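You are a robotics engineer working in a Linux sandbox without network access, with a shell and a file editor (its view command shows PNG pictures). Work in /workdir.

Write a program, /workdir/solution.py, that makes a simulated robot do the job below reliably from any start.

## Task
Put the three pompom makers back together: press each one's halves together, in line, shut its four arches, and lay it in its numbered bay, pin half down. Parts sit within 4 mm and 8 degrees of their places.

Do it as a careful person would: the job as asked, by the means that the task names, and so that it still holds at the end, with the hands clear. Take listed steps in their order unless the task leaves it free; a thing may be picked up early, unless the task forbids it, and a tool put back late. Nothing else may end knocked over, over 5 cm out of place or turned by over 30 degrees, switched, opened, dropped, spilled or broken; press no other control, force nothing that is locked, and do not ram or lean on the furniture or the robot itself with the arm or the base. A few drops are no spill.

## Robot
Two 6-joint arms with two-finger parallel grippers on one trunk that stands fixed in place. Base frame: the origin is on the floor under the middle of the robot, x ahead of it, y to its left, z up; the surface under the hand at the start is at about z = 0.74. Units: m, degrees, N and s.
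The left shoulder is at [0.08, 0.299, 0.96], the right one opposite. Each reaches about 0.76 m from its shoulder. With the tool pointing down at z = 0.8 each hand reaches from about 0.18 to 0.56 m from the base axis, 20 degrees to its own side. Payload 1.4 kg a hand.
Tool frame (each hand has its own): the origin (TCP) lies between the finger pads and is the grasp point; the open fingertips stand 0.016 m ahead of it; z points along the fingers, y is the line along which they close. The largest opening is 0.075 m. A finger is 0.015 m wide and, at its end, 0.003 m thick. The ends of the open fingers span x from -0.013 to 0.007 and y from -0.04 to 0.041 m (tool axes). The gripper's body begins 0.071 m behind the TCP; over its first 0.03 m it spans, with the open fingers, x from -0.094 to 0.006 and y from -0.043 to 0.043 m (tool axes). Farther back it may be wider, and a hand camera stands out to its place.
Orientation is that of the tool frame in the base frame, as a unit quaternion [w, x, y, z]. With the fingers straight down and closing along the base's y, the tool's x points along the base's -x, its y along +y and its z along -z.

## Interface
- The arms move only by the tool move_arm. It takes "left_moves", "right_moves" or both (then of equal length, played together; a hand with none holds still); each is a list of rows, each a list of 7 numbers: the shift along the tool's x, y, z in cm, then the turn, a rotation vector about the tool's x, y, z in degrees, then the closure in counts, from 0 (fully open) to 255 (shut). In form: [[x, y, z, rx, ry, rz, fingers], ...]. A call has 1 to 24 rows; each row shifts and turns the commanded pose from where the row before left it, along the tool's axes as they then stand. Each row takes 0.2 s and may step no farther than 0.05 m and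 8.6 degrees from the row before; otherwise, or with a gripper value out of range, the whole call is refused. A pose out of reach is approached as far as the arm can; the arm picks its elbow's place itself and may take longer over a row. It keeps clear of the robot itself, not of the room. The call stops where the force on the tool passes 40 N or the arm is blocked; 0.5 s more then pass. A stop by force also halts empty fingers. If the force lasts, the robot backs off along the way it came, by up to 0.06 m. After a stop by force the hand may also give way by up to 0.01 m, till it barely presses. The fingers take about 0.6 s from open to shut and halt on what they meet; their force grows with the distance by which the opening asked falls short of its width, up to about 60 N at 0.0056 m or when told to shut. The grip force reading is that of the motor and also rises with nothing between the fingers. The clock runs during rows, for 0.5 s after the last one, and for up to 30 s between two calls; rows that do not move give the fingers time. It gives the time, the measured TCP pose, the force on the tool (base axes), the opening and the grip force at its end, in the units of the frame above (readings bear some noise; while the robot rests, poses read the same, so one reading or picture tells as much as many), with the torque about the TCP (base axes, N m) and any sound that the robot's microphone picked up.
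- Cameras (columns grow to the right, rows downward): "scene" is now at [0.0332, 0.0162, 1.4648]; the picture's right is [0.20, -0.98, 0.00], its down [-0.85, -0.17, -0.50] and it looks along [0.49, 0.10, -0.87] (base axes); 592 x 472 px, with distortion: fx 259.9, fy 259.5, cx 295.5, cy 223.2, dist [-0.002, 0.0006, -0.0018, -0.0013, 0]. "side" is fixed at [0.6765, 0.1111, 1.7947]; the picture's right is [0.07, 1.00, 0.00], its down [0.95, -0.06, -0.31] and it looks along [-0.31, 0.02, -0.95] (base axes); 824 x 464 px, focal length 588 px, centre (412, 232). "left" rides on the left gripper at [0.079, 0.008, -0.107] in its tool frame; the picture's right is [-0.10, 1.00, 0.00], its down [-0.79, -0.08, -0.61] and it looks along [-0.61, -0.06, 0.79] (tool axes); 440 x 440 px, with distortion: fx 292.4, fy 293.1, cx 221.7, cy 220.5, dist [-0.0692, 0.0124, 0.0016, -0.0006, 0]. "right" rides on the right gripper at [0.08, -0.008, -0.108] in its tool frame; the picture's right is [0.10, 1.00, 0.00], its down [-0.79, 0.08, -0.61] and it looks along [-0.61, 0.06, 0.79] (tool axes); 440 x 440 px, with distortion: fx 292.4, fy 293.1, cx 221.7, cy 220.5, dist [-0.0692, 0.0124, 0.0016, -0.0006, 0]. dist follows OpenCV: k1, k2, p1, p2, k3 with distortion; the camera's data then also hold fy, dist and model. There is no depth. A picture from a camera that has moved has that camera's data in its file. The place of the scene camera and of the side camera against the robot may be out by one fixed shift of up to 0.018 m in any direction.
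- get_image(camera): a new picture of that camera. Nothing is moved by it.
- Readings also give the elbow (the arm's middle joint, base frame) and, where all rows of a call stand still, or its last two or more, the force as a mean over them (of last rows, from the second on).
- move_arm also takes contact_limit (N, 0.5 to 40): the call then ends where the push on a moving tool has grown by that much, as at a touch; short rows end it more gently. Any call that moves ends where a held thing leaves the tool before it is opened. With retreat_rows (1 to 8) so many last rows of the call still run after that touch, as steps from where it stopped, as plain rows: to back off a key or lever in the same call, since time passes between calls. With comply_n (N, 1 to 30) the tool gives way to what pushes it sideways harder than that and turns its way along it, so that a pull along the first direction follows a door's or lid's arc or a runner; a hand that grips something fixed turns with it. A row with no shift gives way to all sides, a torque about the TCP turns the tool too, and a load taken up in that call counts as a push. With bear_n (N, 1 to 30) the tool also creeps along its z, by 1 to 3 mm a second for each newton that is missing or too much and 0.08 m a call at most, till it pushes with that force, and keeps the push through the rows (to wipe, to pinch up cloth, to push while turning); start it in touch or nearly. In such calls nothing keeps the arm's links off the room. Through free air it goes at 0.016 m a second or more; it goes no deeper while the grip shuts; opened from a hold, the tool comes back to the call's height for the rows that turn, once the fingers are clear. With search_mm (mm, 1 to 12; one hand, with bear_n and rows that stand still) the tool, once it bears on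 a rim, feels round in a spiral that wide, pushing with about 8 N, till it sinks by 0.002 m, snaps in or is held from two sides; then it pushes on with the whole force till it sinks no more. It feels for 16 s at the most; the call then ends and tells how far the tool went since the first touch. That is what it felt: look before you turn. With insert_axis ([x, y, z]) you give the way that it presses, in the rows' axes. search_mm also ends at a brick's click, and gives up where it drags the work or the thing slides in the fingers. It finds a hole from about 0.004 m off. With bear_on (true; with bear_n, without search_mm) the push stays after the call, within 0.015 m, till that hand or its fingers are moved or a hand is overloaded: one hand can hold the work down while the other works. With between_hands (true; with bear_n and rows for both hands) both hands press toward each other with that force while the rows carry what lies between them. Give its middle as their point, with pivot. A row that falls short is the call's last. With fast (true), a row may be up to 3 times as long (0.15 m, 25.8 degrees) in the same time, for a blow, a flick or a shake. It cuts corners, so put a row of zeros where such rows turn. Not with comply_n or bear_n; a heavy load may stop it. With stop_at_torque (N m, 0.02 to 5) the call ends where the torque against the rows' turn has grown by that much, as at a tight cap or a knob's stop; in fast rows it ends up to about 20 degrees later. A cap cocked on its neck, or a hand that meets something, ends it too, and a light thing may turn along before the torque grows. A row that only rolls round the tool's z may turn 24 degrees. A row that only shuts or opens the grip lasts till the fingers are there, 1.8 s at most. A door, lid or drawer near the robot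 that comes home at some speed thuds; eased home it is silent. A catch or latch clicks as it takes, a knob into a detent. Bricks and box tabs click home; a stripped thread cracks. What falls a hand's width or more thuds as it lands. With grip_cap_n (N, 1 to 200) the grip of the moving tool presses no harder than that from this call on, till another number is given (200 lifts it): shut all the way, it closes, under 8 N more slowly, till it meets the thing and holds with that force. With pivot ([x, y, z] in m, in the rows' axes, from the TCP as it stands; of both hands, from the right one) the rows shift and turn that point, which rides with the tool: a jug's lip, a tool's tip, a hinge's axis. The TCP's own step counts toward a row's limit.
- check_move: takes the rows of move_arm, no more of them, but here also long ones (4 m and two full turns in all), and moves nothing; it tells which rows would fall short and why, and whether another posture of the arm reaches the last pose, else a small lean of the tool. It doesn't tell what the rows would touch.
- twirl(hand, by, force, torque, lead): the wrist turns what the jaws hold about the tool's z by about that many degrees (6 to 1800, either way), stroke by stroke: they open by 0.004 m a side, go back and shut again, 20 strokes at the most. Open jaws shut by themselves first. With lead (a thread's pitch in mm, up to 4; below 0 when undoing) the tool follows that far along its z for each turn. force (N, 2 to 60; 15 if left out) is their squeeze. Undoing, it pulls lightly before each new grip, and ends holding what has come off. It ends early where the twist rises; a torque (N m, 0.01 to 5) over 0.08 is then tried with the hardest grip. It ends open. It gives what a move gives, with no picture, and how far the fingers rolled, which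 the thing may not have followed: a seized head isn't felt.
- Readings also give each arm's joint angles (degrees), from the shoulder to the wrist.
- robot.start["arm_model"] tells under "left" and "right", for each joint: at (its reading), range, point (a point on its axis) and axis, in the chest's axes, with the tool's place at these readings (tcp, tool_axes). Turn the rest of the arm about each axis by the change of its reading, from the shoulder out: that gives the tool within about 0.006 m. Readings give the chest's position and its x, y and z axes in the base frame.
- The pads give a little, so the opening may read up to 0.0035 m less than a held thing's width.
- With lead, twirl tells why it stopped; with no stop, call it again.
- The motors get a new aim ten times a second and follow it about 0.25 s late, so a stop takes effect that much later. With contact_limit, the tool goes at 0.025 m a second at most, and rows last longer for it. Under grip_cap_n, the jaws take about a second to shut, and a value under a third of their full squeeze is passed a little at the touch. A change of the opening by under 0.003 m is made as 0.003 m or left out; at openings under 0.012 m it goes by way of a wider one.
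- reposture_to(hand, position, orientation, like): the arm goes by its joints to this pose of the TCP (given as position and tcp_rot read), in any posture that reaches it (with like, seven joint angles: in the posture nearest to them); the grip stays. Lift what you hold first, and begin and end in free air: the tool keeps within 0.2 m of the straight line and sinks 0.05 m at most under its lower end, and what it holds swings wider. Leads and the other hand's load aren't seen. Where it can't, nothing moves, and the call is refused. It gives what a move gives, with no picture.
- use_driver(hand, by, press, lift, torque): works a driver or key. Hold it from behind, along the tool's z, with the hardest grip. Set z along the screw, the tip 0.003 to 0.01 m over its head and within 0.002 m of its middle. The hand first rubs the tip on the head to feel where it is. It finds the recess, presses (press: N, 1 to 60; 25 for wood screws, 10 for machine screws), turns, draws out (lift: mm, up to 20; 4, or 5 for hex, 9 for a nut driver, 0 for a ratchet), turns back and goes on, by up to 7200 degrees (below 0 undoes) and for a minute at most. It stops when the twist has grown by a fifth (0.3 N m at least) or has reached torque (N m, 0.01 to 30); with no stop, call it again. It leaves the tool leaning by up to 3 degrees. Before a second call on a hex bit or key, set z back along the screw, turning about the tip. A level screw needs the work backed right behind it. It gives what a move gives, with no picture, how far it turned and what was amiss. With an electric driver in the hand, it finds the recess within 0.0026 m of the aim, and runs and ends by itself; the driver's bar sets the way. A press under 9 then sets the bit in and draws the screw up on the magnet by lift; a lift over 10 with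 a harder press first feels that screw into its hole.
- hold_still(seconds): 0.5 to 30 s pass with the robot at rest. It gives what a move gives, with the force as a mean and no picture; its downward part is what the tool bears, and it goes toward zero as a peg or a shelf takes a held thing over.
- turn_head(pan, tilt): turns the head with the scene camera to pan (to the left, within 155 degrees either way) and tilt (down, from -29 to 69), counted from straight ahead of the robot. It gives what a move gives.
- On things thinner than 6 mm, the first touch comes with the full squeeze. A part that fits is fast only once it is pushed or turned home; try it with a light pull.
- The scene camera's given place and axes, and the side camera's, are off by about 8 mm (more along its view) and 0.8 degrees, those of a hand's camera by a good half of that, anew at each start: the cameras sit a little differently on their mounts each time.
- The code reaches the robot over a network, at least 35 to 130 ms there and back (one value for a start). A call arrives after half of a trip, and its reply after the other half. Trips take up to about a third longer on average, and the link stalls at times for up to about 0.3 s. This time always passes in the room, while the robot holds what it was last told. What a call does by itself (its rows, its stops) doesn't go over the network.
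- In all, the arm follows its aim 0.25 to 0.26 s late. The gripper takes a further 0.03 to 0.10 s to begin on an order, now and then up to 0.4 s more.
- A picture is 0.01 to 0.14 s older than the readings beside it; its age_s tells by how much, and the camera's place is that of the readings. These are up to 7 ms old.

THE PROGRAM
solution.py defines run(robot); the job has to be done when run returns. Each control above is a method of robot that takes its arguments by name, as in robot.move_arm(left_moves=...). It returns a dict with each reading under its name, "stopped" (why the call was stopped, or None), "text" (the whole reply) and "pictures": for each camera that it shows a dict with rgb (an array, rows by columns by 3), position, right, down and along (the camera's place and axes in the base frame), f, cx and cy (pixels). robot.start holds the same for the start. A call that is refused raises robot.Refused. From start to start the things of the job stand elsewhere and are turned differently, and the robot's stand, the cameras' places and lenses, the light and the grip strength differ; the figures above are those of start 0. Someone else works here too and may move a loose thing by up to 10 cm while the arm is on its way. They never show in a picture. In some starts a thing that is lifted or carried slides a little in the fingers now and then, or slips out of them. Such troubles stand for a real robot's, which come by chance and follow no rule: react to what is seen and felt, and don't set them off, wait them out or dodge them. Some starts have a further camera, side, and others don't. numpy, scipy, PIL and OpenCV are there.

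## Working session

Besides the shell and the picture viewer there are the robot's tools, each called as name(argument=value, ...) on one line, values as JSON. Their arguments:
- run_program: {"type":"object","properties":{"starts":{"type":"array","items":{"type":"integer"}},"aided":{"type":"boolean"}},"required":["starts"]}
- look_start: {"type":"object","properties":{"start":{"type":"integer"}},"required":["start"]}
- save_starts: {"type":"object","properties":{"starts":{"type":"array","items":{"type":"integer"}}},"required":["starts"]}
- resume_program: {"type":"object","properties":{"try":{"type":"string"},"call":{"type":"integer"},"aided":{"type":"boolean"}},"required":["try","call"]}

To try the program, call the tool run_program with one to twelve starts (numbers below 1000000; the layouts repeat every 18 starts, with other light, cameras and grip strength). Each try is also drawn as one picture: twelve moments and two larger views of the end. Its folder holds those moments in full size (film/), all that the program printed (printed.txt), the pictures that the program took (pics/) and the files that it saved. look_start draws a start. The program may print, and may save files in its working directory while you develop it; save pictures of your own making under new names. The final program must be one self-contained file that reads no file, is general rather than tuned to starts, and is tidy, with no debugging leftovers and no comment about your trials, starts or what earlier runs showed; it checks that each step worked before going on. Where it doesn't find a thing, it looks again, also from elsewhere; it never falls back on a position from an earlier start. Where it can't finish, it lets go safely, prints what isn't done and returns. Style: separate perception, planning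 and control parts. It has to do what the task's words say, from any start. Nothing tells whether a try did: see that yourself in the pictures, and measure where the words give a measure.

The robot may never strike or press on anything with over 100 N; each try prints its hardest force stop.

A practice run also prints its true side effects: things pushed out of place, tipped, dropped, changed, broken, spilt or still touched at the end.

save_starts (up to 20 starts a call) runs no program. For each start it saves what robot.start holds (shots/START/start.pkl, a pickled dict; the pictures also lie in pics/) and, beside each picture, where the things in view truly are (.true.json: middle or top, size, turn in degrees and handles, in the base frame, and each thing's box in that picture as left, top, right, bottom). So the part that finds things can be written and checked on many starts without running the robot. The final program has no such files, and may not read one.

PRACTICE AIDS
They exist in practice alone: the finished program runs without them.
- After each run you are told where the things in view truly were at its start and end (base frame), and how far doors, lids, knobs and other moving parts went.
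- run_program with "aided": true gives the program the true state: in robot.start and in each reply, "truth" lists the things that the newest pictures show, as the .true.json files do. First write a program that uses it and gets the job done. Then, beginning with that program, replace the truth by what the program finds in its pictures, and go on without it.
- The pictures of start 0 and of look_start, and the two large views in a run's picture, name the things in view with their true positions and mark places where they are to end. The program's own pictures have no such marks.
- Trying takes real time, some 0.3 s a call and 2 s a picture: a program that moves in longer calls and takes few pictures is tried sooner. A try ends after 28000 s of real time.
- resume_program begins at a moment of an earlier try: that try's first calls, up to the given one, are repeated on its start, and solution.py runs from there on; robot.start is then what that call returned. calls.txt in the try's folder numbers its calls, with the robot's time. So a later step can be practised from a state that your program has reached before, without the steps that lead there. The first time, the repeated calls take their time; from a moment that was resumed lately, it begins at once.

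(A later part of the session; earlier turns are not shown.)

```bash
cd /workdir; cat src/1_shapes.py; cat src/5_control.py
```

```text
# =============================================================================================
# Shapes (drawn in millimetres)
# =============================================================================================

HUB, ARCH, STEEL, PRINT, WOOD, FINGER, DIGITS = range(7)
LABEL = {38: 7, 48: 8, 58: 9}
HOLDER = (0, "holder")          # things are named (size, kind)
HALF_HEIGHT = 16 * MM           # a half's origin lies in the plane where the halves meet
REST = {"pin": HALF_HEIGHT, "socket": 0.0, "maker": HALF_HEIGHT, "holder": 0.0}      # origin over the underside
WIDE_OPEN = 169 * DEG
BOARD_HALF, HOLDER_HALF = np.array([180, 440]) * MM, np.array([69, 107]) * MM
BAY_FLOOR, HOLDER_TOP = 7 * MM, 20.4 * MM
BAY_PLACE = {38: (9 * MM, 74 * MM), 48: (9 * MM, 10 * MM), 58: (9 * MM, -64 * MM)}


@dataclass(frozen=True)
class Mesh:
    """Triangles with a material and a link each; link k > 0 turns about hinges[k - 1]."""
    faces: np.ndarray
    material: np.ndarray
    link: np.ndarray
    hinges: np.ndarray


def build_mesh(pieces, hinges=()):
    counts = [len(faces) for faces, _, _ in pieces]
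    return Mesh(np.concatenate([p[0] for p in pieces]) * MM, np.repeat([p[1] for p in pieces], counts),
                np.repeat([p[2] for p in pieces], counts), np.reshape(hinges, (-1, 3)) * MM)


def loft(rings, endless=False):
    """Outward-facing triangles between successive closed rings."""
    rings = np.asarray(rings, float)
    k, n, _ = rings.shape
    i, j = np.meshgrid(np.arange(k if endless else k - 1), np.arange(n), indexing="ij")
    a, b, c, d = i * n + j, i * n + (j + 1) % n, (i + 1) % k * n + (j + 1) % n, (i + 1) % k * n + j
    corners = np.concatenate([np.stack([a, b, c], -1), np.stack([a, c, d], -1)])
    faces = [rings.reshape(-1, 3)[corners.reshape(-1, 3)]]
    for ring in () if endless else (rings[0], rings[-1][::-1]):
        faces.append(np.stack([np.roll(ring, -1, 0), ring, np.broadcast_to(ring.mean(0), ring.shape)], 1))
    faces = np.concatenate(faces)
    return faces if np.linalg.det(faces).sum() > 0 else faces[:, ::-1]


def at_height(outline, z):
    return np.c_[outline, np.full(len(outline), z)]


def lathe(profile, x=0.0, sides=14):
    around = np.arange(sides) * 2 * np.pi / sides
    return loft([at_height(polar(radius, around) + (x, 0), z) for radius, z in profile])


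def wall(xs, inner, outer, bottom, top):
    return loft([[(x, a, bottom), (x, b, bottom), (x, b, top), (x, a, top)]
                 for x, a, b in np.broadcast(xs, inner, outer)])


def block(low, high, cells):
    faces = []
    for k, (side, order) in product(range(3), ((high, 1), (low, -1))):
        i, j = (k + 1) % 3, (k + 2) % 3
        grid = np.full((cells[i] + 1, cells[j] + 1, 3), float(side[k]))
        grid[..., i] = np.linspace(low[i], high[i], cells[i] + 1)[:, None]
        grid[..., j] = np.linspace(low[j], high[j], cells[j] + 1)
        a, b, c, d = grid[:-1, :-1], grid[1:, :-1], grid[1:, 1:], grid[:-1, 1:]
        both = np.concatenate([np.stack([a, b, c], 2), np.stack([a, c, d], 2)])
        faces.append(both.reshape(-1, 3, 3)[:, ::order])
    return np.concatenate(faces)


def hinge_reach(size):
    """From the middle of a maker to a hinge."""
    return (size / 2 + 10) * MM


def disc_width(size):
    return 0.746 * size * MM


def hub_faces(size):
    """One end of the bar and one side of the pierced disc."""
    h = hinge_reach(size) / MM
    width = np.r_[np.linspace(0.133 * size, 5.25, 9), 4.7, 3.15, 0.8]
    faces = [wall(np.r_[np.linspace(0, h, 9), h + 2.4, h + 4.2, h + 5.25], -width, width, 0, 3)]
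    for first, middle, last in ((10, 50, 70), (70, 90, 110), (110, 130, 170)):
        around = np.linspace(first, last, 13) * DEG
        rim = polar(size * (0.373 - 0.0175 * (1 - np.abs(np.cos(6 * around))) ** 1.5), around)
        rim = np.r_[rim, rim[-1:] * 0.75, rim[-1:] * 0.5, [[0, 0]], rim[:1] * 0.5, rim[:1] * 0.75]
        centre = polar(0.258 * size, middle * DEG)
        hole = centre + 0.056 * size * (rim - centre) / np.linalg.norm(rim - centre, axis=1)[:, None]
        rings = [at_height(rim, 0.4), at_height(rim, 2.55), at_height(hole, 2.55), at_height(hole, 0.4)]
        faces.append(loft(rings, endless=True))
    return np.concatenate(faces)


def arch_faces(size):
    """A shut arch: the trough, the arm to the hinge at +x, the barrel and the catch."""
    h, outer, inner = hinge_reach(size) / MM, size / 2 + 0.58, 0.198 * size
    across = polar(1, np.linspace(0, np.pi, 11)).round(9)
    across = np.sign(across) * np.abs(across) ** 0.35
    profile = np.r_[across * ((outer - inner) / 2, 7.55), across[::-1] * ((outer - inner) / 2 - 2.1, 6.55)]
    profile += (outer + inner) / 2, 8.3
    trough = loft([np.c_[polar(profile[:, 0], a) + (0, 0.52), profile[:, 1]] for a in np.linspace(0, np.pi, 17)])
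    catch_x = np.r_[np.linspace(inner, h - 6.3, 5), h + np.array([-3.5, 0.5, 4.8, 9.9])]
    catch_y = np.r_[[0.62] * 5, 4.9, 5.5, 4.65, 6.8]
    catch = wall(catch_x, catch_y, catch_y + np.r_[[2.3] * 5, [1.7] * 4], 3.8, 15.35)
    arm = wall(np.linspace(-h, -inner, 6), 0.62, 2.92, 3.8, 15.35)
    return np.concatenate([trough, catch, arm, lathe([(4.95, 3.8), (4.95, 15.35)], -h)]) * (-1, -1, 1)


def half_pieces(size, socket, first_link=1):
    h = hinge_reach(size) / MM
    pieces = [(lathe([(6.4, 2.9), (5, 5.5), (3.65, 16)]), HUB, 0), (lathe([(3.5, -0.05), (3.5, 0.1)], sides=8), PRINT, 0)]
    if not socket:
        pieces.append((lathe([(1.35, 16), (1.35, 24.3), (0.7, 25.3)], sides=8), STEEL, 0))
    for link, sign in enumerate((1, -1), first_link):
        pieces += [(hub_faces(size) * (sign, sign, 1), HUB, 0), (arch_faces(size) * (sign, sign, 1), ARCH, link),
                   (lathe([(2, -0.2), (2, 16.05)], sign * h, 10), STEEL, 0)]
    if socket:
        return [(((0, 0, 16) + faces * (1, 1, -1))[:, ::-1], material, link) for faces, material, link in pieces]
    return [(faces - (0, 0, 16), material, link) for faces, material, link in pieces]


@lru_cache(None)
def part_mesh(size, kind):
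    """A "pin" half, a "socket" half or a whole "maker". An arch's angle is 0 when shut."""
    h = hinge_reach(size) / MM
    hinges = [(h, 0, 0), (-h, 0, 0)]
    if kind == "maker":
        return build_mesh(half_pieces(size, False) + half_pieces(size, True, 3), hinges * 2)
    return build_mesh(half_pieces(size, kind == "socket"), hinges)


@lru_cache(None)
def holder_mesh():
    top, floor, pieces, edge = HOLDER_TOP / MM, BAY_FLOOR / MM, [], 107
    for size in SIZES:
        x, y = np.divide(BAY_PLACE[size], MM)
        near, far, right, left = x - size / 2 - 23.1, x + size / 2 + 23.1, y - size / 2 - 2.3, y + size / 2 + 2.3
        pieces += [(block((-69, left, 0), (69, edge, top), (8, 1, 2)), WOOD, 0),
                   (block((-69, right, 0), (near, left, top), (2, 3, 2)), WOOD, 0),
                   (block((far, right, 0), (69, left, top), (1, 3, 2)), WOOD, 0),
                   (block((near, right, 0), (far, left, floor), (8, 5, 1)), HUB, 0),
                   (block((-65.6, y - 18.1, top), (-47.2, y + 18.1, top + 0.1), (4, 6, 1)), LABEL[size], 0),
                   (block((-62.9, y - 10, top), (-49.9, y + 10, top + 0.2), (1, 1, 1)), DIGITS, 0)]
        edge = right
    return build_mesh(pieces + [(block((-69, -107, 0), (69, edge, top), (8, 1, 2)), WOOD, 0)])


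def title(name):
    return "holder" if name == HOLDER else f"{name[0]} mm {name[1]}" + " half" * (name[1] != "maker")


def on_board(board, points, margin=0.0):
    return (np.abs(apply(inverse(board), points)[..., :2]) < BOARD_HALF - margin).all(-1)


def bay_pose(holder, size):
    """Where a maker lies in its bay."""
    return levelled(holder) @ shift(*BAY_PLACE[size], BAY_FLOOR + HALF_HEIGHT)


def finger_mesh(gap):
    """The two wedge-shaped fingers in the tool frame."""
    z = np.r_[16, 15, 13, 10, np.linspace(5, -50, 12)]
    rounding = np.r_[4.45, 2.2, 0.7, [0] * 13]
    front = np.interp(z, (-50, 16), (10.6, 8.2)) - rounding
    back = np.interp(z, (-50, 16), (-51.6, -5.25)) + rounding
    thick = np.interp(z, (-50, -20, 0, 13, 16), (19, 7.4, 3.35, 2.05, 0.4))
    one = loft([[(a, 0, h), ((2 * a + b) / 3, 0, h), ((a + 2 * b) / 3, 0, h), (b, 0, h), (b, t, h), (a, t, h), (a, t / 2, h)]
                for a, b, t, h in zip(front, back, thick, z)]) + (0, gap / MM / 2, 0)
    return build_mesh([(one, FINGER, 0), ((one * (1, -1, 1))[:, ::-1], FINGER, 0)])


def box_corners(xs, ys, zs):
    return np.array(list(product(xs, ys, zs)), float) * MM


class Body:
    """A mesh at a pose, with the angles of its arches."""

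    def __init__(self, mesh, place, angles=()):
        self.mesh, self.pose, self.angles = mesh, place.copy(), np.array(angles, float)

    def at(self, place):
        return Body(self.mesh, place, self.angles)

    def facing(self, yaw):
        """The same part, described so that its x axis points to the side of this direction."""
        if abs(wrap(yaw_of(self.pose) - yaw)) <= np.pi / 2:
            return self
        return Body(self.mesh, self.pose @ turn(z=np.pi), self.angles.reshape(-1, 2)[:, ::-1].ravel())

    def faces(self):
        faces = self.mesh.faces.copy()
        for link, (angle, hinge) in enumerate(zip(self.angles, self.mesh.hinges), 1):
            own = self.mesh.link == link
            faces[own] = (faces[own] - hinge) @ rotation((0, 0, angle)).T + hinge
        return apply(self.pose, faces)

    def motion(self, points, links):
        """How points on these links move with shift, rotation and arch angles."""
        rates = np.zeros((len(points), 6 + len(self.angles), 3))
        rates[:, :3] = np.eye(3)
        rates[:, 3:6] = np.cross(np.eye(3), (points - self.pose[:3, 3])[:, None])
        for link, hinge in enumerate(apply(self.pose, self.mesh.hinges), 1):
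            rates[links == link, 5 + link] = np.cross(self.pose[:3, 2], points[links == link] - hinge)
        return rates

    def change_from(self, other):
        return np.r_[difference(other.pose, self.pose), self.angles - other.angles]

    def changed(self, change):
        return Body(self.mesh, displaced(self.pose, change), self.angles + change[6:])


def joined(size, pin, socket):
    """The maker that these halves form, where the socket half is."""
    return Body(part_mesh(size, "maker"), socket.pose, np.r_[pin.facing(yaw_of(socket.pose)).angles, socket.angles])


def overlap(a, b):
    """Whether the middle of one body lies within the outline of the other."""
    return any(np.linalg.norm(one.faces()[:, 0, :2] - other.pose[:2, 3], axis=1).min() < 8 * MM for one, other in ((a, b), (b, a)))


def company(things, name):
    """The things that this one lies on or under."""
    def together(a, b):
        if a == HOLDER:
            return (np.abs(apply(inverse(things[a].pose), things[b].pose[:3, 3])[:2]) < HOLDER_HALF + 0.01).all()
        return together(b, a) if b == HOLDER else distance(things[a].pose, things[b].pose) < 0.04

    return [other for other in things if other != name and together(name, other)]


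def laden_holder(things, without=None):
    """The holder and the parts in it as one rigid body."""
    holder = things[HOLDER]
    faces, material = [holder_mesh().faces], [holder_mesh().material]
    for name in set(company(things, HOLDER)) - {without}:
        faces.append(apply(inverse(holder.pose), things[name].faces()))
        material.append(np.where(things[name].mesh.material == ARCH, LABEL[name[0]], things[name].mesh.material))
    material = np.concatenate(material)
    return Body(Mesh(np.concatenate(faces), material, 0 * material, np.zeros((0, 3))), holder.pose)



# =============================================================================================
# Control: one arm with its gripper and camera
# =============================================================================================

SIDES = {"left": 1, "right": -1}
OWN_GRIPPER = np.r_[box_corners((7,), (-100, 100), (-47, -80)), box_corners((-40,), (-100, 100), (-77, -80))]
FINGER_HULL = np.r_[box_corners((-5.5, 8.5), (0, 2.5), (16,)), box_corners((-52, 11), (0, 19), (-50,))]
BODY_HULLS = (np.r_[box_corners((-52, 11), (-25, 25), (-50,)), box_corners((-95, 11), (-50, 50), (-71, -200))],
              box_corners((0, 100), (-30, 30), (-90, -140)))


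def finger_hulls(gap):
    return [(FINGER_HULL + (0, gap / 2, 0)) * (1, side, 1) for side in (1, -1)]


class HandView(View):
    """A picture of a hand's camera, with the hand's own body and the other hand left out."""

    def __init__(self, hand, picture):
        super().__init__(picture, hand.arm.camera(hand.joints))
        self.arm, self.joints, self.gap = hand.arm, hand.joints, hand.gap
        self.hide(apply(hand.pose, OWN_GRIPPER))
        for hull in finger_hulls(hand.gap):
            self.hide(apply(hand.pose, hull), self.clear_of_fingers)
        for hull in (*finger_hulls(hand.partner.gap), *BODY_HULLS):
            self.hide(apply(hand.partner.pose, hull))
        self.follow_calibration()

    def follow_calibration(self):
        self.camera = self.arm.camera(self.joints)
        self.fingers = [Body(finger_mesh(self.gap), self.arm.tool(self.joints))]


@dataclass
class Load:
    """A part in the fingers: its body in the tool frame, its width, and a pose of the tool at which it can be put down."""
    name: tuple
    body: Body
    width: float
    rest: np.ndarray


class Hand:
    """Brings the tool to true poses in spite of soft joints and friction."""

    FRICTION = np.array([0.27, 0.7, 0.43, 0.4, 0.33, 0.42]) * DEG       # how far each joint trails its command
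    STIFFNESS = np.array([80, 80, 80, 10, 10, 10])                      # N m per radian
    STILL = 0.05 * DEG
    NUDGING = [2, 3, 4]                                                 # joints with short levers

    def __init__(self, robot, side):
        self.robot, self.side, self.sign = robot, side, SIDES[side]
        self.arm = ArmModel(robot.start, side)
        self.joints, self.lead = self.arm.rest, np.zeros(6)             # the command is joints + lead
        self.closure, self.heard, self.load, self.partner = 0, "", None, None
        self.home = shift(0.23, 0.46 * self.sign, 0.95) @ tool_down(0.6 * self.sign)
        self._read(robot.start)

    @property
    def pose(self):
        return self.arm.tool(self.joints)

    @property
    def parked(self):
        return distance(self.pose, self.home) < 0.06

    @property
    def carried(self):
        return self.load.body.at(self.pose @ self.load.body.pose)

    def holding_at(self, place):
        """The tool pose that has the load at this place."""
        return place @ inverse(self.load.body.pose)

    def _read(self, reply):
        """Takes the joint readings, refined by the position reading."""
        def reading(name):
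            return np.array(reply[f"{self.side}_{name}"])

        joints = reading("joint angles")[MOVING_JOINTS] * DEG
        tool, rates = self.arm.forward(joints, False)
        joints += np.linalg.pinv(rates[:3]) @ (reading("position") - tool[:3, 3])
        self.lead, self.joints = self.lead - (joints - self.joints), joints
        self.gap = float(reading("finger_gap"))

    def _in_rows(self, commands):
        """The commands, with more in between where a step is too long for one row."""
        rows = [self.joints + self.lead]
        for command in commands:
            step = difference(*self.arm.tool(np.array([rows[-1], command]), False))
            count = int(max(np.linalg.norm(step[:3]) / 0.045, np.linalg.norm(step[3:]) / (8 * DEG))) + 1
            rows += list(np.linspace(rows[-1], command, count + 1)[1:])
        return rows[1:]

    def _send(self, commands, **options):
        """Commands these joint angles, row by row."""
        commands = self._in_rows(commands)
        for first in range(0, len(commands), 24):
            part = np.array([self.joints + self.lead, *commands[first:first + 24]])
            poses = self.arm.tool(part, False)
            steps = np.linalg.inv(poses[:-1]) @ poses[1:]
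            rows = [[*row, self.closure] for row in np.c_[steps[:, :3, 3] * 100, rotation_vector(steps) / DEG].tolist()]
            try:
                reply = self.robot.move_arm(**{self.side + "_moves": rows}, **options)
            except self.robot.Refused as refusal:
                raise Setback(f"the {self.side} hand's move was refused: {refusal}") from refusal
            self.lead = part[-1] - self.joints
            self._read(reply)
            self.partner._read(reply)
            self.heard = reply["text"].partition("heard:")[2].partition("\n")[0]
            fell_short = f"{self.side} hand out of reach" in reply["text"] and np.ptp(part, axis=0).max() > 2 * DEG
            trouble = reply["stopped"] or fell_short and "out of reach"
            if trouble:
                self.lead = np.zeros(6)
            if self.load and self.gap < self.load.width - 4 * MM:
                self.load, trouble = None, "the part slipped out"
            if trouble:
                raise Setback(f"the {self.side} hand was stopped: {trouble}")

    def _track(self, goals, step):
        """Joint angles along straight lines through the goals."""
        track, here = [self.joints], self.pose
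        for goal in goals:
            change = difference(here, goal)
            count = int(max(np.linalg.norm(change[:3]) / step, np.linalg.norm(change[3:]) / (6 * DEG))) + 1
            for share in np.arange(1, count + 1) / count:
                track.append(self.arm.reach(displaced(here, change * share), track[-1]))
            here = goal
        return track

    def _unwinding(self):
        """Commands that take the strain out of joints that press on something."""
        wound = self.lead - np.clip(self.lead, -2 * self.FRICTION, 2 * self.FRICTION)
        return [self.joints + self.lead - wound * share for share in (0.5, 1) if wound.any()]

    def _drive(self, track, touching=False):
        """Follows the track, leading each joint that has to move by its friction."""
        lead, commands, anchor = np.clip(self.lead, -self.FRICTION / 2, self.FRICTION / 2), [], track[0]
        for joints in track[1:]:
            moving = np.abs(joints - anchor) > self.STILL
            lead = np.where(moving, self.FRICTION * np.clip((joints - anchor) / (2 * self.STILL), -1, 1), lead)
            anchor = np.where(moving, joints, anchor)
            commands.append(joints + lead)
        self._send(self._unwinding() + commands)
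        if not touching:
            trust = np.interp(np.abs(self.joints - track[0]) / DEG, (0.1, 0.2, 2, 10), (0, 0.3, 0.3, 0.8))
            self.lead = np.clip(self.lead + trust * (lead - self.lead), -1.25 * self.FRICTION, 1.25 * self.FRICTION)

    def move(self, *goals, step=0.02, touching=False):
        """Moves along straight lines; touching says that the tool may end up held back by something."""
        self._drive(self._track(goals, step), touching)

    def nudge(self, goal, within=1 * MM, slack=1.0, tries=4):
        """Corrects a small error of position, as far as small turns of the joints can; in height, slack times as much will do."""
        weight = np.array([1, 1, 1 / slack])
        for _ in range(tries):
            tool, rates = self.arm.forward(self.joints)
            error, rates = (goal - tool)[:3, 3] * weight, rates[:3, self.NUDGING] * weight[:, None]
            turns = np.linalg.solve(rates.T @ rates + 0.04 ** 2 * np.eye(3), rates.T @ error)
            if np.linalg.norm(rates @ turns) < within:
                return
            self._drive([self.joints, self.joints + 0.9 * turns @ np.eye(6)[self.NUDGING]])

    def go(self, goal):
        """Swings through free air to a pose, the tool's point on a straight line where the arm allows."""
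        start, target = self.pose, self.arm.reach(goal)
        count = int(max(distance(start, goal) / 0.03, np.abs(target - self.joints).sum() / (9 * DEG),
                        np.linalg.norm(difference(start, goal)[3:]) / (5 * DEG))) + 1
        shares = np.r_[np.arange(count), count - 0.5, count - 0.15, count][:, None] / count
        between = self.joints + (target - self.joints) * shares
        poses = self.arm.tool(between)
        poses[:, :3, 3] = start[:3, 3] + (goal - start)[:3, 3] * shares
        straight, reached = self.arm.solve(poses, between)
        self._drive(straight if reached.all() else between)

    def park(self):
        if not self.parked:
            self.go(self.home)

    def bear_down(self, force, point=(0, 0, TIP), rows=4):
        """Winds the soft joints up so that this point of the tool bears down on what it touches."""
        tool, rates = self.arm.forward(self.joints)
        lead = rates.T @ np.r_[0, 0, -force, np.cross(tool[:3, :3] @ point, (0, 0, -force))] / self.STIFFNESS
        self._send([self.joints + self.lead + (lead - self.lead) * share for share in np.arange(1, rows + 1) / rows])

    def open(self, gap=MAX_GAP):
        closure, self.load = round(255 * (1 - min(gap / MAX_GAP, 1))), None
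        if closure != self.closure:
            self._send(self._unwinding())
            self.closure = closure
            self._send([self.joints + self.lead])

    def shut(self, force):
        if self.closure != 255:
            self.closure = 255
            self._send([self.joints + self.lead] * 3, grip_cap_n=force)

    def view(self):
        return HandView(self, self.robot.get_image(camera=self.side)["pictures"][self.side])
```

```bash
cd /workdir; cat src/2_fit.py; cat dev/full.py
```

```text
# =============================================================================================
# Perception: fitting shapes to a picture
# =============================================================================================

OPPONENT = np.float32([[0.33, 0.33, 0.33], [1, 0, -1], [-0.5, 1, -0.5]])

# Schedules of a fit, stage by stage: pixel size, iterations, and whether light and shade count beside colour.
NEAR_BY_COLOUR = ((3, 6, False), (2, 4, False), (1, 10, True))
WIDE_BY_COLOUR = ((6, 6, False),) + NEAR_BY_COLOUR
FAR_BY_COLOUR = ((10, 6, False),) + WIDE_BY_COLOUR
NEAR_BY_SHADE = ((3, 4, True), (2, 3, True), (1, 10, True))
WIDE_BY_SHADE = ((6, 6, True), (3, 6, True), (2, 4, True), (1, 10, True))


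def blur(image, sigma):
    return cv2.GaussianBlur(image, (0, 0), sigma)


def colour_traits(rgb):
    """Greenness, blueness and lightness; a change of light shifts them alike for all colours."""
    log = np.log(rgb + 8)
    return np.stack([log[..., 1] - log[..., 0], log[..., 2] - log[..., 1], log.mean(-1)], -1)


def redness_of(traits):
    return -traits[..., 0] - traits[..., 1]


def filled_in(image, known, reach):
    """The image as carried over from its known pixels to all others."""
    known = known[..., None]
    return ((blur(image * known, reach) + 0.003 * blur(image * known, 10) + 1e-6 * image.mean((0, 1)))
            / (blur(known, reach) + 0.003 * blur(known, 10) + 1e-6)[..., None])


def camera_pose(picture):
    u, _, v = np.linalg.svd(np.array([picture["right"], picture["down"], picture["along"]], float).T)
    return pose(picture["position"], u @ v)


class View:
    """An undistorted picture with its camera and the pixels that are of use."""

    def __init__(self, picture, camera):
        self.camera = camera
        self.focal = np.array([picture["f"], picture.get("fy", picture["f"])])
        self.centre = np.array([picture["cx"], picture["cy"]])
        lens = np.array([[self.focal[0], 0, self.centre[0]], [0, self.focal[1], self.centre[1]], [0, 0, 1]])
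        self.size = np.array(picture["rgb"].shape[1::-1])
        maps = cv2.initUndistortRectifyMap(lens, np.array(picture.get("dist", [0] * 5), float), None, lens,
                                           tuple(self.size), cv2.CV_32FC1)
        self.image = cv2.remap(np.float32(picture["rgb"]), *maps, cv2.INTER_CUBIC, None, cv2.BORDER_REPLICATE).clip(0, 255)
        self.usable = cv2.remap(np.ones(self.image.shape[:2], np.float32), *maps, cv2.INTER_NEAREST)
        self.fingers, self.clear_of_fingers = [], np.ones_like(self.usable)
        self.board, self.traits = np.ones_like(self.usable), colour_traits(blur(self.image, 0.7))

    def project(self, points):
        local = apply(inverse(self.camera), points)
        depth = np.maximum(local[..., 2:], 1e-3)
        return local[..., :2] / depth * self.focal + self.centre, depth[..., 0]

    def hide(self, corners, mask=None):
        """Leaves out whatever lies behind the convex solid with these corners."""
        steps = np.linspace(0, 1, 6)[:, None, None, None]
        pixels, depth = self.project((corners[:, None] * steps + corners * (1 - steps)).reshape(-1, 3))
        if (depth > 0.015).sum() > 2:
            cv2.fillConvexPoly(self.usable if mask is None else mask, cv2.convexHull(np.int32(pixels[depth > 0.015])), 0)

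    def mark_board(self, board):
        """Finds the pixels behind which the board lies, and takes all colours against the bare board nearby."""
        pixels = np.dstack(np.meshgrid(*map(np.arange, self.size)))
        rays = np.dstack([(pixels - self.centre) / self.focal, np.ones(pixels.shape[:2])]) @ self.camera[:3, :3].T
        ground = self.camera[:3, 3] + rays * (BOARD_TOP - self.camera[2, 3]) / np.minimum(rays[..., 2:], -1e-3)
        inner = on_board(board, ground, 0.03) & (self.usable * self.clear_of_fingers > 0)
        if inner.sum() < 1000:
            return
        self.traits -= np.median(self.traits[inner], 0)
        redness = redness_of(self.traits)
        brown = np.uint8(on_board(board, ground, -0.03) & (redness > -0.16) & (cv2.dilate(redness, np.ones((7, 7))) < 0.2))
        _, patches = cv2.connectedComponents(cv2.morphologyEx(brown, cv2.MORPH_OPEN, np.ones((3, 3))))
        brown = np.isin(patches, patches[inner]) & (patches > 0)
        if brown.any():
            self.board = cv2.fillConvexPoly(np.zeros_like(self.usable), cv2.convexHull(cv2.findNonZero(np.uint8(brown))), 1)
            bare = np.float32(brown & (np.abs(self.traits) < (0.1, 0.08, 0.7)).all(2))
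            self.traits -= blur(self.traits * bare[..., None], 20) / (blur(bare, 20) + 0.02)[..., None]

    def silhouette(self, faces, thickness=1):
        pixels, depth = self.project(faces)
        corners = np.int32(pixels[depth.min(1) > 0.02] * 8)
        return cv2.polylines(np.zeros_like(self.usable), list(corners), True, 1, thickness, shift=3)


def rasterise(pixels, depth, width, height):
    """Index of the nearest triangle (-1 for none) and its inverse depth at each pixel."""
    def spans(first, count):
        return np.arange(count.sum()) - np.repeat(np.cumsum(count) - count - first, count)

    def safe(divisor):
        return np.where(np.abs(divisor) < 1e-9, 1e-9, divisor)

    def whole(values, limit):
        return np.clip(np.ceil(values), 0, limit).astype(int)

    top = whole(pixels[..., 1].min(1), height)
    rows = whole(pixels[..., 1].max(1), height) - top
    face, y = np.repeat(np.arange(len(pixels)), rows), spans(top, rows)
    a = pixels[face]
    b = np.roll(a, 1, 1)
    along = (y[:, None] - a[..., 1]) / safe(b[..., 1] - a[..., 1])
    crossing, x = (along >= 0) & (along <= 1), a[..., 0] + along * (b[..., 0] - a[..., 0])
    left = whole(np.where(crossing, x, 1e9).min(1), width)
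    count = np.maximum(whole(np.where(crossing, x, -1e9).max(1), width) - left, 0)
    corners = np.dstack([pixels, 1 / depth])
    normal = np.cross(corners[:, 1] - corners[:, 0], corners[:, 2] - corners[:, 0])
    slope = -normal[:, :2] / safe(normal[:, 2:])
    offset = corners[:, 0, 2] - (slope * pixels[:, 0]).sum(1)
    x = spans(left, count)
    nearness = np.repeat(offset[face] + slope[face, 1] * y, count) + np.repeat(slope[face, 0], count) * x
    keys = (np.clip(nearness, 0, 1e3) * 1e5).astype(np.int64) << 16 | np.repeat(face + 1, count)
    buffer = np.zeros(width * height, np.int64)
    np.maximum.at(buffer, np.repeat(y * width, count) + x, keys)
    buffer = buffer.reshape(height, width)
    return (buffer & 65535) - 1, (buffer >> 16) * 1e-5


class Patch:
    """The part of a view around some bodies, at a given pixel size."""

    def __init__(self, view, bodies, scale, shade):
        pixels, depth = view.project(np.concatenate([body.faces()[:, 0] for body in bodies]))
        pixels, margin = pixels[depth > 0.02], 10 + 4 * scale
        if not len(pixels):
            raise Setback("the thing is behind the camera")
        self.view, self.scale = view, scale
        self.corner = np.clip(pixels.min(0) - margin, 0, view.size).astype(int)
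        self.width, self.height = (np.clip(pixels.max(0) + margin, 0, view.size).astype(int) - self.corner) // scale
        if min(self.width, self.height) < 4:
            raise Setback("the thing is out of view")
        window = np.s_[self.corner[1]:self.corner[1] + self.height * scale, self.corner[0]:self.corner[0] + self.width * scale]
        image = view.image[window]
        self.image = blur(self.shrink(image if shade else 100 * (image + 8) / (image + 8).mean(2, keepdims=True)), 0.55 if scale == 1 else 0.9)
        self.usable = self.shrink(view.usable[window])
        self.softness = 0.8 if scale == 1 else 1.0
        board = blur(self.shrink(view.board[window]), self.softness)
        self.grounds = [ground for ground in (board, 1 - board) if ground.max() > 0.01]

    def shrink(self, image):
        return cv2.resize(image, (self.width, self.height), interpolation=cv2.INTER_AREA)


class Rendering:
    """Bodies drawn into a patch at twice its resolution, in the colours that the patch shows there."""

    def __init__(self, patch, bodies):
        self.patch, self.bodies = patch, bodies
        self._draw()
        self._paint()

    def _draw(self):
        patch, view = self.patch, self.patch.view
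        faces = np.concatenate([body.faces() for body in self.bodies])
        normals = np.cross(faces[:, 1] - faces[:, 0], faces[:, 2] - faces[:, 0])
        pixels, depth = view.project(faces)
        facing = np.flatnonzero(((normals * (faces[:, 0] - view.camera[:3, 3])).sum(1) < -1e-14) & (depth.min(1) > 0.02))
        samples = (pixels[facing] - patch.corner + 0.5) * 2 / patch.scale - 0.5
        ids, self.nearness = rasterise(samples, depth[facing], 2 * patch.width, 2 * patch.height)
        shown = np.bincount(ids.ravel() + 1, minlength=len(facing) + 1)[1:] > 0
        if shown.sum() < 10:
            raise Setback("the thing is out of view")
        self.ids = np.r_[0, np.cumsum(shown)][ids + 1]
        shown = facing[shown]
        self.centres = faces[shown].mean(1)
        self.normals = normals[shown] / np.linalg.norm(normals[shown], axis=1)[:, None]
        self.owner = np.repeat(np.arange(len(self.bodies)), [len(body.mesh.faces) for body in self.bodies])[shown]
        self.material = np.concatenate([body.mesh.material for body in self.bodies])[shown]
        self.link = np.concatenate([body.mesh.link for body in self.bodies])[shown]

    def _paint(self):
        """Faces of one material that lie near each other and face the same way share their colour."""
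        patch, fine = self.patch, self.patch.scale == 1
        cover = blur(patch.shrink(np.float32(self.ids > 0)), patch.softness)
        bare = (cover < 0.04) * patch.usable
        self.background = sum(ground[..., None] * filled_in(patch.image, bare * (ground > 0.95), 2.0 if fine else 5.0)
                              for ground in patch.grounds)
        rows, columns = np.nonzero(self.ids)
        face, pixel = self.ids[rows, columns] - 1, rows // 2 * patch.width + columns // 2
        gather = sparse.csr_matrix((patch.usable.ravel()[pixel] + np.float32(1e-4), (face, pixel)),
                                   shape=(len(self.centres), patch.width * patch.height))
        traits = np.float32(np.c_[self.normals / (0.3 if fine else 0.8), (self.centres - self.centres.mean(0)) / (0.015 if fine else 0.06)])
        kinds = self.material + 16 * self.owner
        share = []
        for kind in np.unique(kinds):
            own = np.flatnonzero(kinds == kind)
            norm = (traits[own] ** 2).sum(1) / 2
            likeness = np.exp(traits[own] @ traits[own].T - norm[:, None] - norm) + 1e-4
            share.append((own, likeness / (likeness @ np.asarray(gather[own].sum(1)))))
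        self.colours, residual = np.zeros((len(self.centres) + 1, 3), np.float32), patch.image
        for _ in range(3):
            sums = gather @ residual.reshape(-1, 3)
            for own, weights in share:
                self.colours[own + 1] = (self.colours[own + 1] + weights @ sums[own]).clip(0, 255)
            self.image = blur(patch.shrink(self.colours[self.ids]), patch.softness) + (1 - cover)[..., None] * self.background
            residual = patch.image - self.image

    def zone(self, chosen):
        """How far each usable pixel is covered by the chosen faces."""
        return self.patch.shrink(np.float32(np.r_[False, chosen][self.ids])) * self.patch.usable

    def telling(self):
        """The usable pixels, less the labels' digits, which are not drawn."""
        return self.patch.usable * (blur(self.zone(self.material == DIGITS), 1.3) < 0.1)

    def sensitivity(self, count):
        """Change of each pixel's opponent colours with each freedom of the first bodies."""
        patch, view = self.patch, self.patch.view
        rates = []
        for index, body in enumerate(self.bodies[:count]):
            rates.append(body.motion(self.centres, self.link) * (self.owner == index)[:, None, None])
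        rates = np.concatenate(rates, 1) @ view.camera[:3, :3]
        local = apply(inverse(view.camera), self.centres)[:, None]
        flow = np.float32((rates[..., :2] - rates[..., 2:] * local[..., :2] / local[..., 2:]) / local[..., 2:] * view.focal / patch.scale)
        total = 0
        for axis, (down, right) in enumerate(((0, 1), (1, 0))):
            y, x = np.nonzero(self.ids[:2 * patch.height - down, :2 * patch.width - right] != self.ids[down:, right:])
            a, b, behind = self.ids[y, x], self.ids[y + down, x + right], self.background[y // 2, x // 2]
            step = np.where(a[:, None] > 0, self.colours[a], behind) - np.where(b[:, None] > 0, self.colours[b], behind)
            front = np.where(self.nearness[y, x] > self.nearness[y + down, x + right], a, b) - 1
            change = flow[front, :, axis, None] * (step @ OPPONENT.T)[:, None] / 4
            pixel = np.r_[y // 2 * patch.width + x // 2, (y + down) // 2 * patch.width + (x + right) // 2]
            spread = sparse.csr_matrix((np.ones(len(pixel), np.float32), (pixel, np.tile(np.arange(len(a)), 2))),
                                       shape=(patch.width * patch.height, len(a)))
            total = total + spread @ change.reshape(len(a), flow.shape[1] * 3)
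        total = blur(total.reshape(patch.height, patch.width, -1), patch.softness)
        return total.reshape(patch.width * patch.height, -1, 3), flow

    def agreement(self, owner):
        """Share of the picture's fine structure around a body that the rendering explains."""
        near = (blur(self.zone(self.owner == owner), 1.5) > 0.08) & (blur(self.telling(), 1.5) > 0.9)
        seen, drawn = (((image - blur(image, 2.5)) @ OPPONENT.T)[near] for image in (blur(self.patch.image, 0.7), blur(self.image, 0.7)))
        return float((seen * drawn).sum() / np.sqrt((seen ** 2).sum() * (drawn ** 2).sum() + 1e-9))


@dataclass
class Fit:
    body: Body
    covariance: np.ndarray
    agreement: float


def freedom(body, slide=0.015, rise=0.015, tilt=0.08, spin=0.08, swing=0.2):
    """How far a body and its arches may be from a guess."""
    return np.r_[slide, slide, rise, tilt, tilt, spin, [swing] * len(body.angles)]


def fit_bodies(view, guesses, still=(), stages=WIDE_BY_SHADE, freedoms=None):
    """Moves the guessed bodies, as far as their freedoms allow, till their rendering matches the view."""
    freedoms = freedoms or [freedom(body) for body in guesses]
    stiffness, ends = np.concatenate(freedoms) ** -2.0, np.cumsum([len(f) for f in freedoms])
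    bodies = list(guesses)
    for scale, iterations, shade in stages:
        patch = Patch(view, bodies, scale, shade)
        for _ in range(iterations):
            drawn = Rendering(patch, bodies + list(still) + view.fingers)
            slopes, flow = drawn.sensitivity(len(bodies))
            residual = (patch.image - drawn.image) @ OPPONENT.T
            if scale == 1:
                residual -= 0.8 * blur(residual, 4)
            active = np.flatnonzero(blur(drawn.zone(drawn.owner < len(bodies)), 1.3) * (drawn.telling() if scale == 1 else patch.usable) > 0.02)
            if len(active) < 20:
                raise Setback("the thing is hidden")
            gain = 1 / (blur(np.maximum(patch.image, drawn.image).mean(2), 2).ravel()[active] + 40)
            misfit = ((residual.reshape(-1, 3)[active] * gain[:, None]) ** 2).sum(1)
            noise = np.percentile(misfit, 75) + 1e-6
            weight = gain * np.sqrt(patch.usable.ravel()[active] / (1 + misfit / (noise * (6 if scale == 1 else 20))) / (10 * noise))
            rows = np.float64(slopes[active] * weight[:, None, None]).transpose(1, 0, 2).reshape(len(stiffness), -1)
            strayed = np.concatenate([body.change_from(guess) for body, guess in zip(bodies, guesses)])
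            covariance = np.linalg.inv(rows @ rows.T + np.diag(stiffness))
            step = 1.4 * covariance @ (rows @ (residual.reshape(-1, 3)[active] * weight[:, None]).ravel() - stiffness * strayed)
            bodies = [body.changed(change) for body, change in zip(bodies, np.split(step, ends))]
            moved = np.linalg.norm(np.einsum("fpa,p->fa", flow, step), axis=1)[drawn.owner < len(bodies)]
            if np.sqrt(np.mean(moved ** 2)) < (0.03 if scale == 1 else 0.06):
                break
    return [Fit(body, covariance[end - len(free):end, end - len(free):end], drawn.agreement(index))
            for index, (body, free, end) in enumerate(zip(bodies, freedoms, ends))]


def best_fits(view, guesses, freedoms, schedules, still=(), enough=0.75):
    """Tries one schedule of pixel sizes after another till the first body fits well."""
    tried = []
    for stages in schedules:
        tried.append(fit_bodies(view, guesses, still, stages, freedoms))
        if tried[-1][0].agreement > enough or any(np.abs(tried[-1][0].body.change_from(fits[0].body)).max() < 3e-3 for fits in tried[:-1]):
            break
    return max(tried, key=lambda fits: fits[0].agreement)
"""Runs the job with a log, overlays and (when aided) comparisons with the truth."""
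from dv import *
import traceback, functools
G={}
def log(*a):
    r=G['robot']; print(f"#{r.n} t={r.last.get('clock',0):.0f}",*a,file=G['log'],flush=True)
def short(name): return 'H' if name==HOLDER else f'{name[1][0]}{name[0]}'
def true_pose(name):
    tr=G['robot'].truth
    try:
        if name==HOLDER: t=tr['maker holder']; return np.r_[t['centre'][:2],BOARD_TOP],t['yaw']+90,t['tilt']
        kind='pin' if name[1]=='maker' else name[1]; c,y=true_half(tr,name[0],kind); return c,y,tr[f'{kind} half{name[0]}']['tilt']
    except KeyError: return None
def err(name,p):
    t=true_pose(name)
    return '' if t is None else f"err {(p[:3,3]-t[0])*1e3} {(yaw_of(p)/DEG-t[1]+90)%180-90:.0f} tt{t[2]}"
def angles(size):
    try: return [G['robot'].truth[f'{COL[size]} {w} {lv} arch']['now'] for lv in ('lower','upper') for w in ('first','second')]
    except KeyError: return ''
def rel(size):
    try: return true_rel(G['robot'].truth,size)
    except KeyError: return ''
def true_bay(size):
    a,h=true_pose((size,'pin')),true_pose(HOLDER)
    if a is None or h is None: return ''
    return f"bay {(apply(inverse(level(*h[0],h[1]*DEG)),a[0])-(*BAY_PLACE[size],BAY_FLOOR+HALF_HEIGHT))*1e3} {(a[1]-h[1]+90)%180-90:.0f} tt{a[2]}"
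def lm(s,name):
    c=s.calibration; L=c.landmarks.get(name); rs=[r for r in c.records if r.landmark is L]
    if not rs: return '--'
    r=rs[-1]; m=r.whitening@difference(L.pose,r.arm.camera(r.joints)@r.in_camera)
    return f'lm{len(rs)} chi {np.linalg.norm(m[:3]):.1f}/{np.linalg.norm(m[3:]):.1f}'
RECORDS=[]
_see=Calibration.see_lying
def see(self,arm,joints,name,in_camera,fit,height):
    _see(self,arm,joints,name,in_camera,fit,height)
    RECORDS.append(dict(n=G['robot'].n,arm=self.arms.index(arm),joints=joints,name=name,in_camera=in_camera,cov=fit.covariance,agreement=fit.agreement,height=height,landmark=id(self.landmarks[name]),keep=self.landmarks[name],truth=true_pose(name),tips=list(self.tips.values())))
Calibration.see_lying=see
FITS=[]
_fit=pom.fit_bodies
def fit_logged(view,guesses,*a,**k):
    fits=_fit(view,guesses,*a,**k); FITS.append((view,guesses,fits)); return fits
pom.fit_bodies=fit_logged
def fits_text(entries): return ' ; '.join(' '.join(f"{f.agreement:.2f}{fd(difference(g.pose,f.body.pose))}" for g,f in zip(gs,fs)) for _,gs,fs in entries)
def draw(entries,tag=''):
    if entries:
        v,_,fs=max(entries,key=lambda e:e[2][0].agreement); cam=v.camera; v.camera=v.cam0
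        try: overlay(v,[f.body for f in fs],f"o{G['robot'].n:03d}{tag}.jpg")
        finally: v.camera=cam
_hv=HandView.__init__
def hv(self,hand,pic): _hv(self,hand,pic); self.cam0=self.camera
HandView.__init__=hv
def after(cls,name):
    def deco(report):
        f=getattr(cls,name)
        @functools.wraps(f)
        def g(self,*a,**k):
            n=len(FITS); t=time.time(); out=None; ok=False; r=G['robot']; n0=r.n
            case=dumps((self,a,k)) if cls is Scene and name!='see_board' and G.get('save') else None
            try: out=f(self,*a,**k); ok=True; return out
            finally:
                if case: pickle.dump(dict(name=name,case=case,picture=r.picture if r.n>n0 else None,truth=r.truth),open(f'c{r.n:03d}_{name}.pkl','wb'))
                try: report(self,out,FITS[n:],('' if ok else 'FAILED ')+f'({time.time()-t:.1f}s)',*a,**k)
                except Exception: log('report error',name,traceback.format_exc())
        setattr(cls,name,g)
    return deco
@after(Scene,'locate')
def _(s,out,fits,st,hand,name,reach=0,swing=0):
    draw(fits); b=s.things.get(name); log(' locate',hand.side[0],short(name),st,fits_text(fits),'->',fmt(b.pose),(b.angles/DEG).round(),lm(s,name),err(name,b.pose))
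@after(Scene,'see_load')
def _(s,out,fits,st,hand,*o):
    draw(fits); log(' load',hand.side[0],hand.load and short(hand.load.name),st,fits_text(fits),f'gap {hand.gap*1e3:.1f}',hand.load and err(hand.load.name,hand.carried.pose))
@after(Scene,'still_lies')
def _(s,out,fits,st,hand,name): draw(fits); log(' lies',out,st,fits_text(fits),rel(name[0]))
@after(Scene,'see_over')
def _(s,out,fits,st,hand,base):
    draw(fits[:1]); size=hand.load.name[0]; b=s.things[base].pose if base!=HOLDER else bay_pose(s.things[base].pose,size)
    log(' over',st,[[round(f.agreement,2) for f in e[2]] for e in fits],'rel',fd(difference(b,hand.carried.pose)),'true',rel(size) if base!=HOLDER else true_bay(size))
@after(Scene,'see_fingers')
def _(s,out,fits,st,hand): log(' fingers',hand.side[0],fits_text(fits))
@after(Scene,'see_board')
def _(s,out,fits,st,pic): log(' board',s.board is not None and fmt(s.board),G['robot'].truth.get('work board',{}).get('centre'))
@after(Scene,'search_holder')
def _(s,out,fits,st,view):
    draw(fits); log(' holder',out,st,fits_text(fits),HOLDER in s.things and (fmt(s.things[HOLDER].pose),err(HOLDER,s.things[HOLDER].pose)),lm(s,HOLDER))
@after(Scene,'search_parts')
def _(s,out,fits,st,views):
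    log('SURVEY',st,len(fits),'fits',[round(f[2][0].agreement,2) for f in fits])
    for n,b in s.things.items(): log('   ',short(n),fmt(b.pose),(b.angles/DEG).round(),lm(s,n),err(n,b.pose))
    ims=[]
    for i,v in enumerate(views):
        if s.things: overlay(v,list(s.things.values()),'_t.jpg'); ims.append(cv2.resize(cv2.imread('_t.jpg'),(600,600),interpolation=cv2.INTER_AREA))
    if len(ims)==6: cv2.imwrite(f"s{G['robot'].n:03d}.jpg",np.vstack([np.hstack(ims[:3]),np.hstack(ims[3:])]))
    FITS.clear()
@after(Planner,'route')
def _(s,t,fits,st,name,goal,base=None):
    if t: log('ROUTE',short(name),st,t.hand.side,f'cost {t.cost:.1f} pitch {np.degrees(np.arccos(-t.grip[2,2]))*np.sign(-t.grip[2,0] if False else 1):.0f} head {heading_of(t.grip)/DEG:.0f}',t.final,fmt(s.things[name].pose),'->',fmt(t.path[-1]))
@after(Planner,'bench')
def _(s,b,fits,st,size): log('BENCH',size,st,f'{b.cost:.1f}',b.place is not None and fmt(b.place),b.blockers)
@after(Hand,'shut')
def _(h,out,fits,st,force): log(' shut',h.side[0],f'gap {h.gap*1e3:.1f}')
@after(Hand,'bear_down')
def _(h,out,fits,st,force,*a): log(' bear',h.side[0],force,st,G['robot'].last[h.side+'_contact_force'],fmt(h.carried.pose) if h.load else fmt(h.pose),repr(h.heard))
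@after(Job,'lower_onto')
def _(j,out,fits,st,hand,base,*a): log(' lowered',st,hand.load and fmt(hand.carried.pose),fmt(j.things[base].pose),G['robot'].last[hand.side+'_contact_force'],repr(hand.heard))
@after(Job,'join')
def _(j,out,fits,st,size): log('JOINED',size,st,rel(size))
@after(Job,'shut')
def _(j,out,fits,st,size): log('SHUT',size,st,angles(size))
@after(Job,'seat')
def _(j,out,fits,st,size):
    m=j.things.get((size,'maker')); log('SEATED',size,st,m and fd(bay_offset(j.things[HOLDER].pose,m,size)),true_bay(size),angles(size),rel(size))
_print=print
def job_print(*a): _print(f"#{G['robot'].n}",*a); log('!!!',*a)
pom.print=job_print
_send=Hand._send
def send(self,*a,**k):
    try: return _send(self,*a,**k)
    finally:
        if self.heard: log('   heard',self.heard)
Hand._send=send
_survey=Job.survey
def survey(self):
    r=G['robot']
    open(f'j{r.n:03d}.state','wb').write(dumps((r.n,self)))
    return _survey(self)
Job.survey=survey
def run(robot,state=None):
    G['robot']=robot=Rec(robot); G['log']=open('log.txt','w'); G['save']=True; t=time.time()
    try: (load_state(state,robot) if state else Job(robot)).run()
    except Exception: log(traceback.format_exc()); raise
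    pickle.dump(RECORDS,open('records.pkl','wb'))
    print(f"cpu {time.process_time():.0f} s, {robot.n} calls, {time.time()-t:.0f} s real, clock {robot.last['clock']:.0f}")
```

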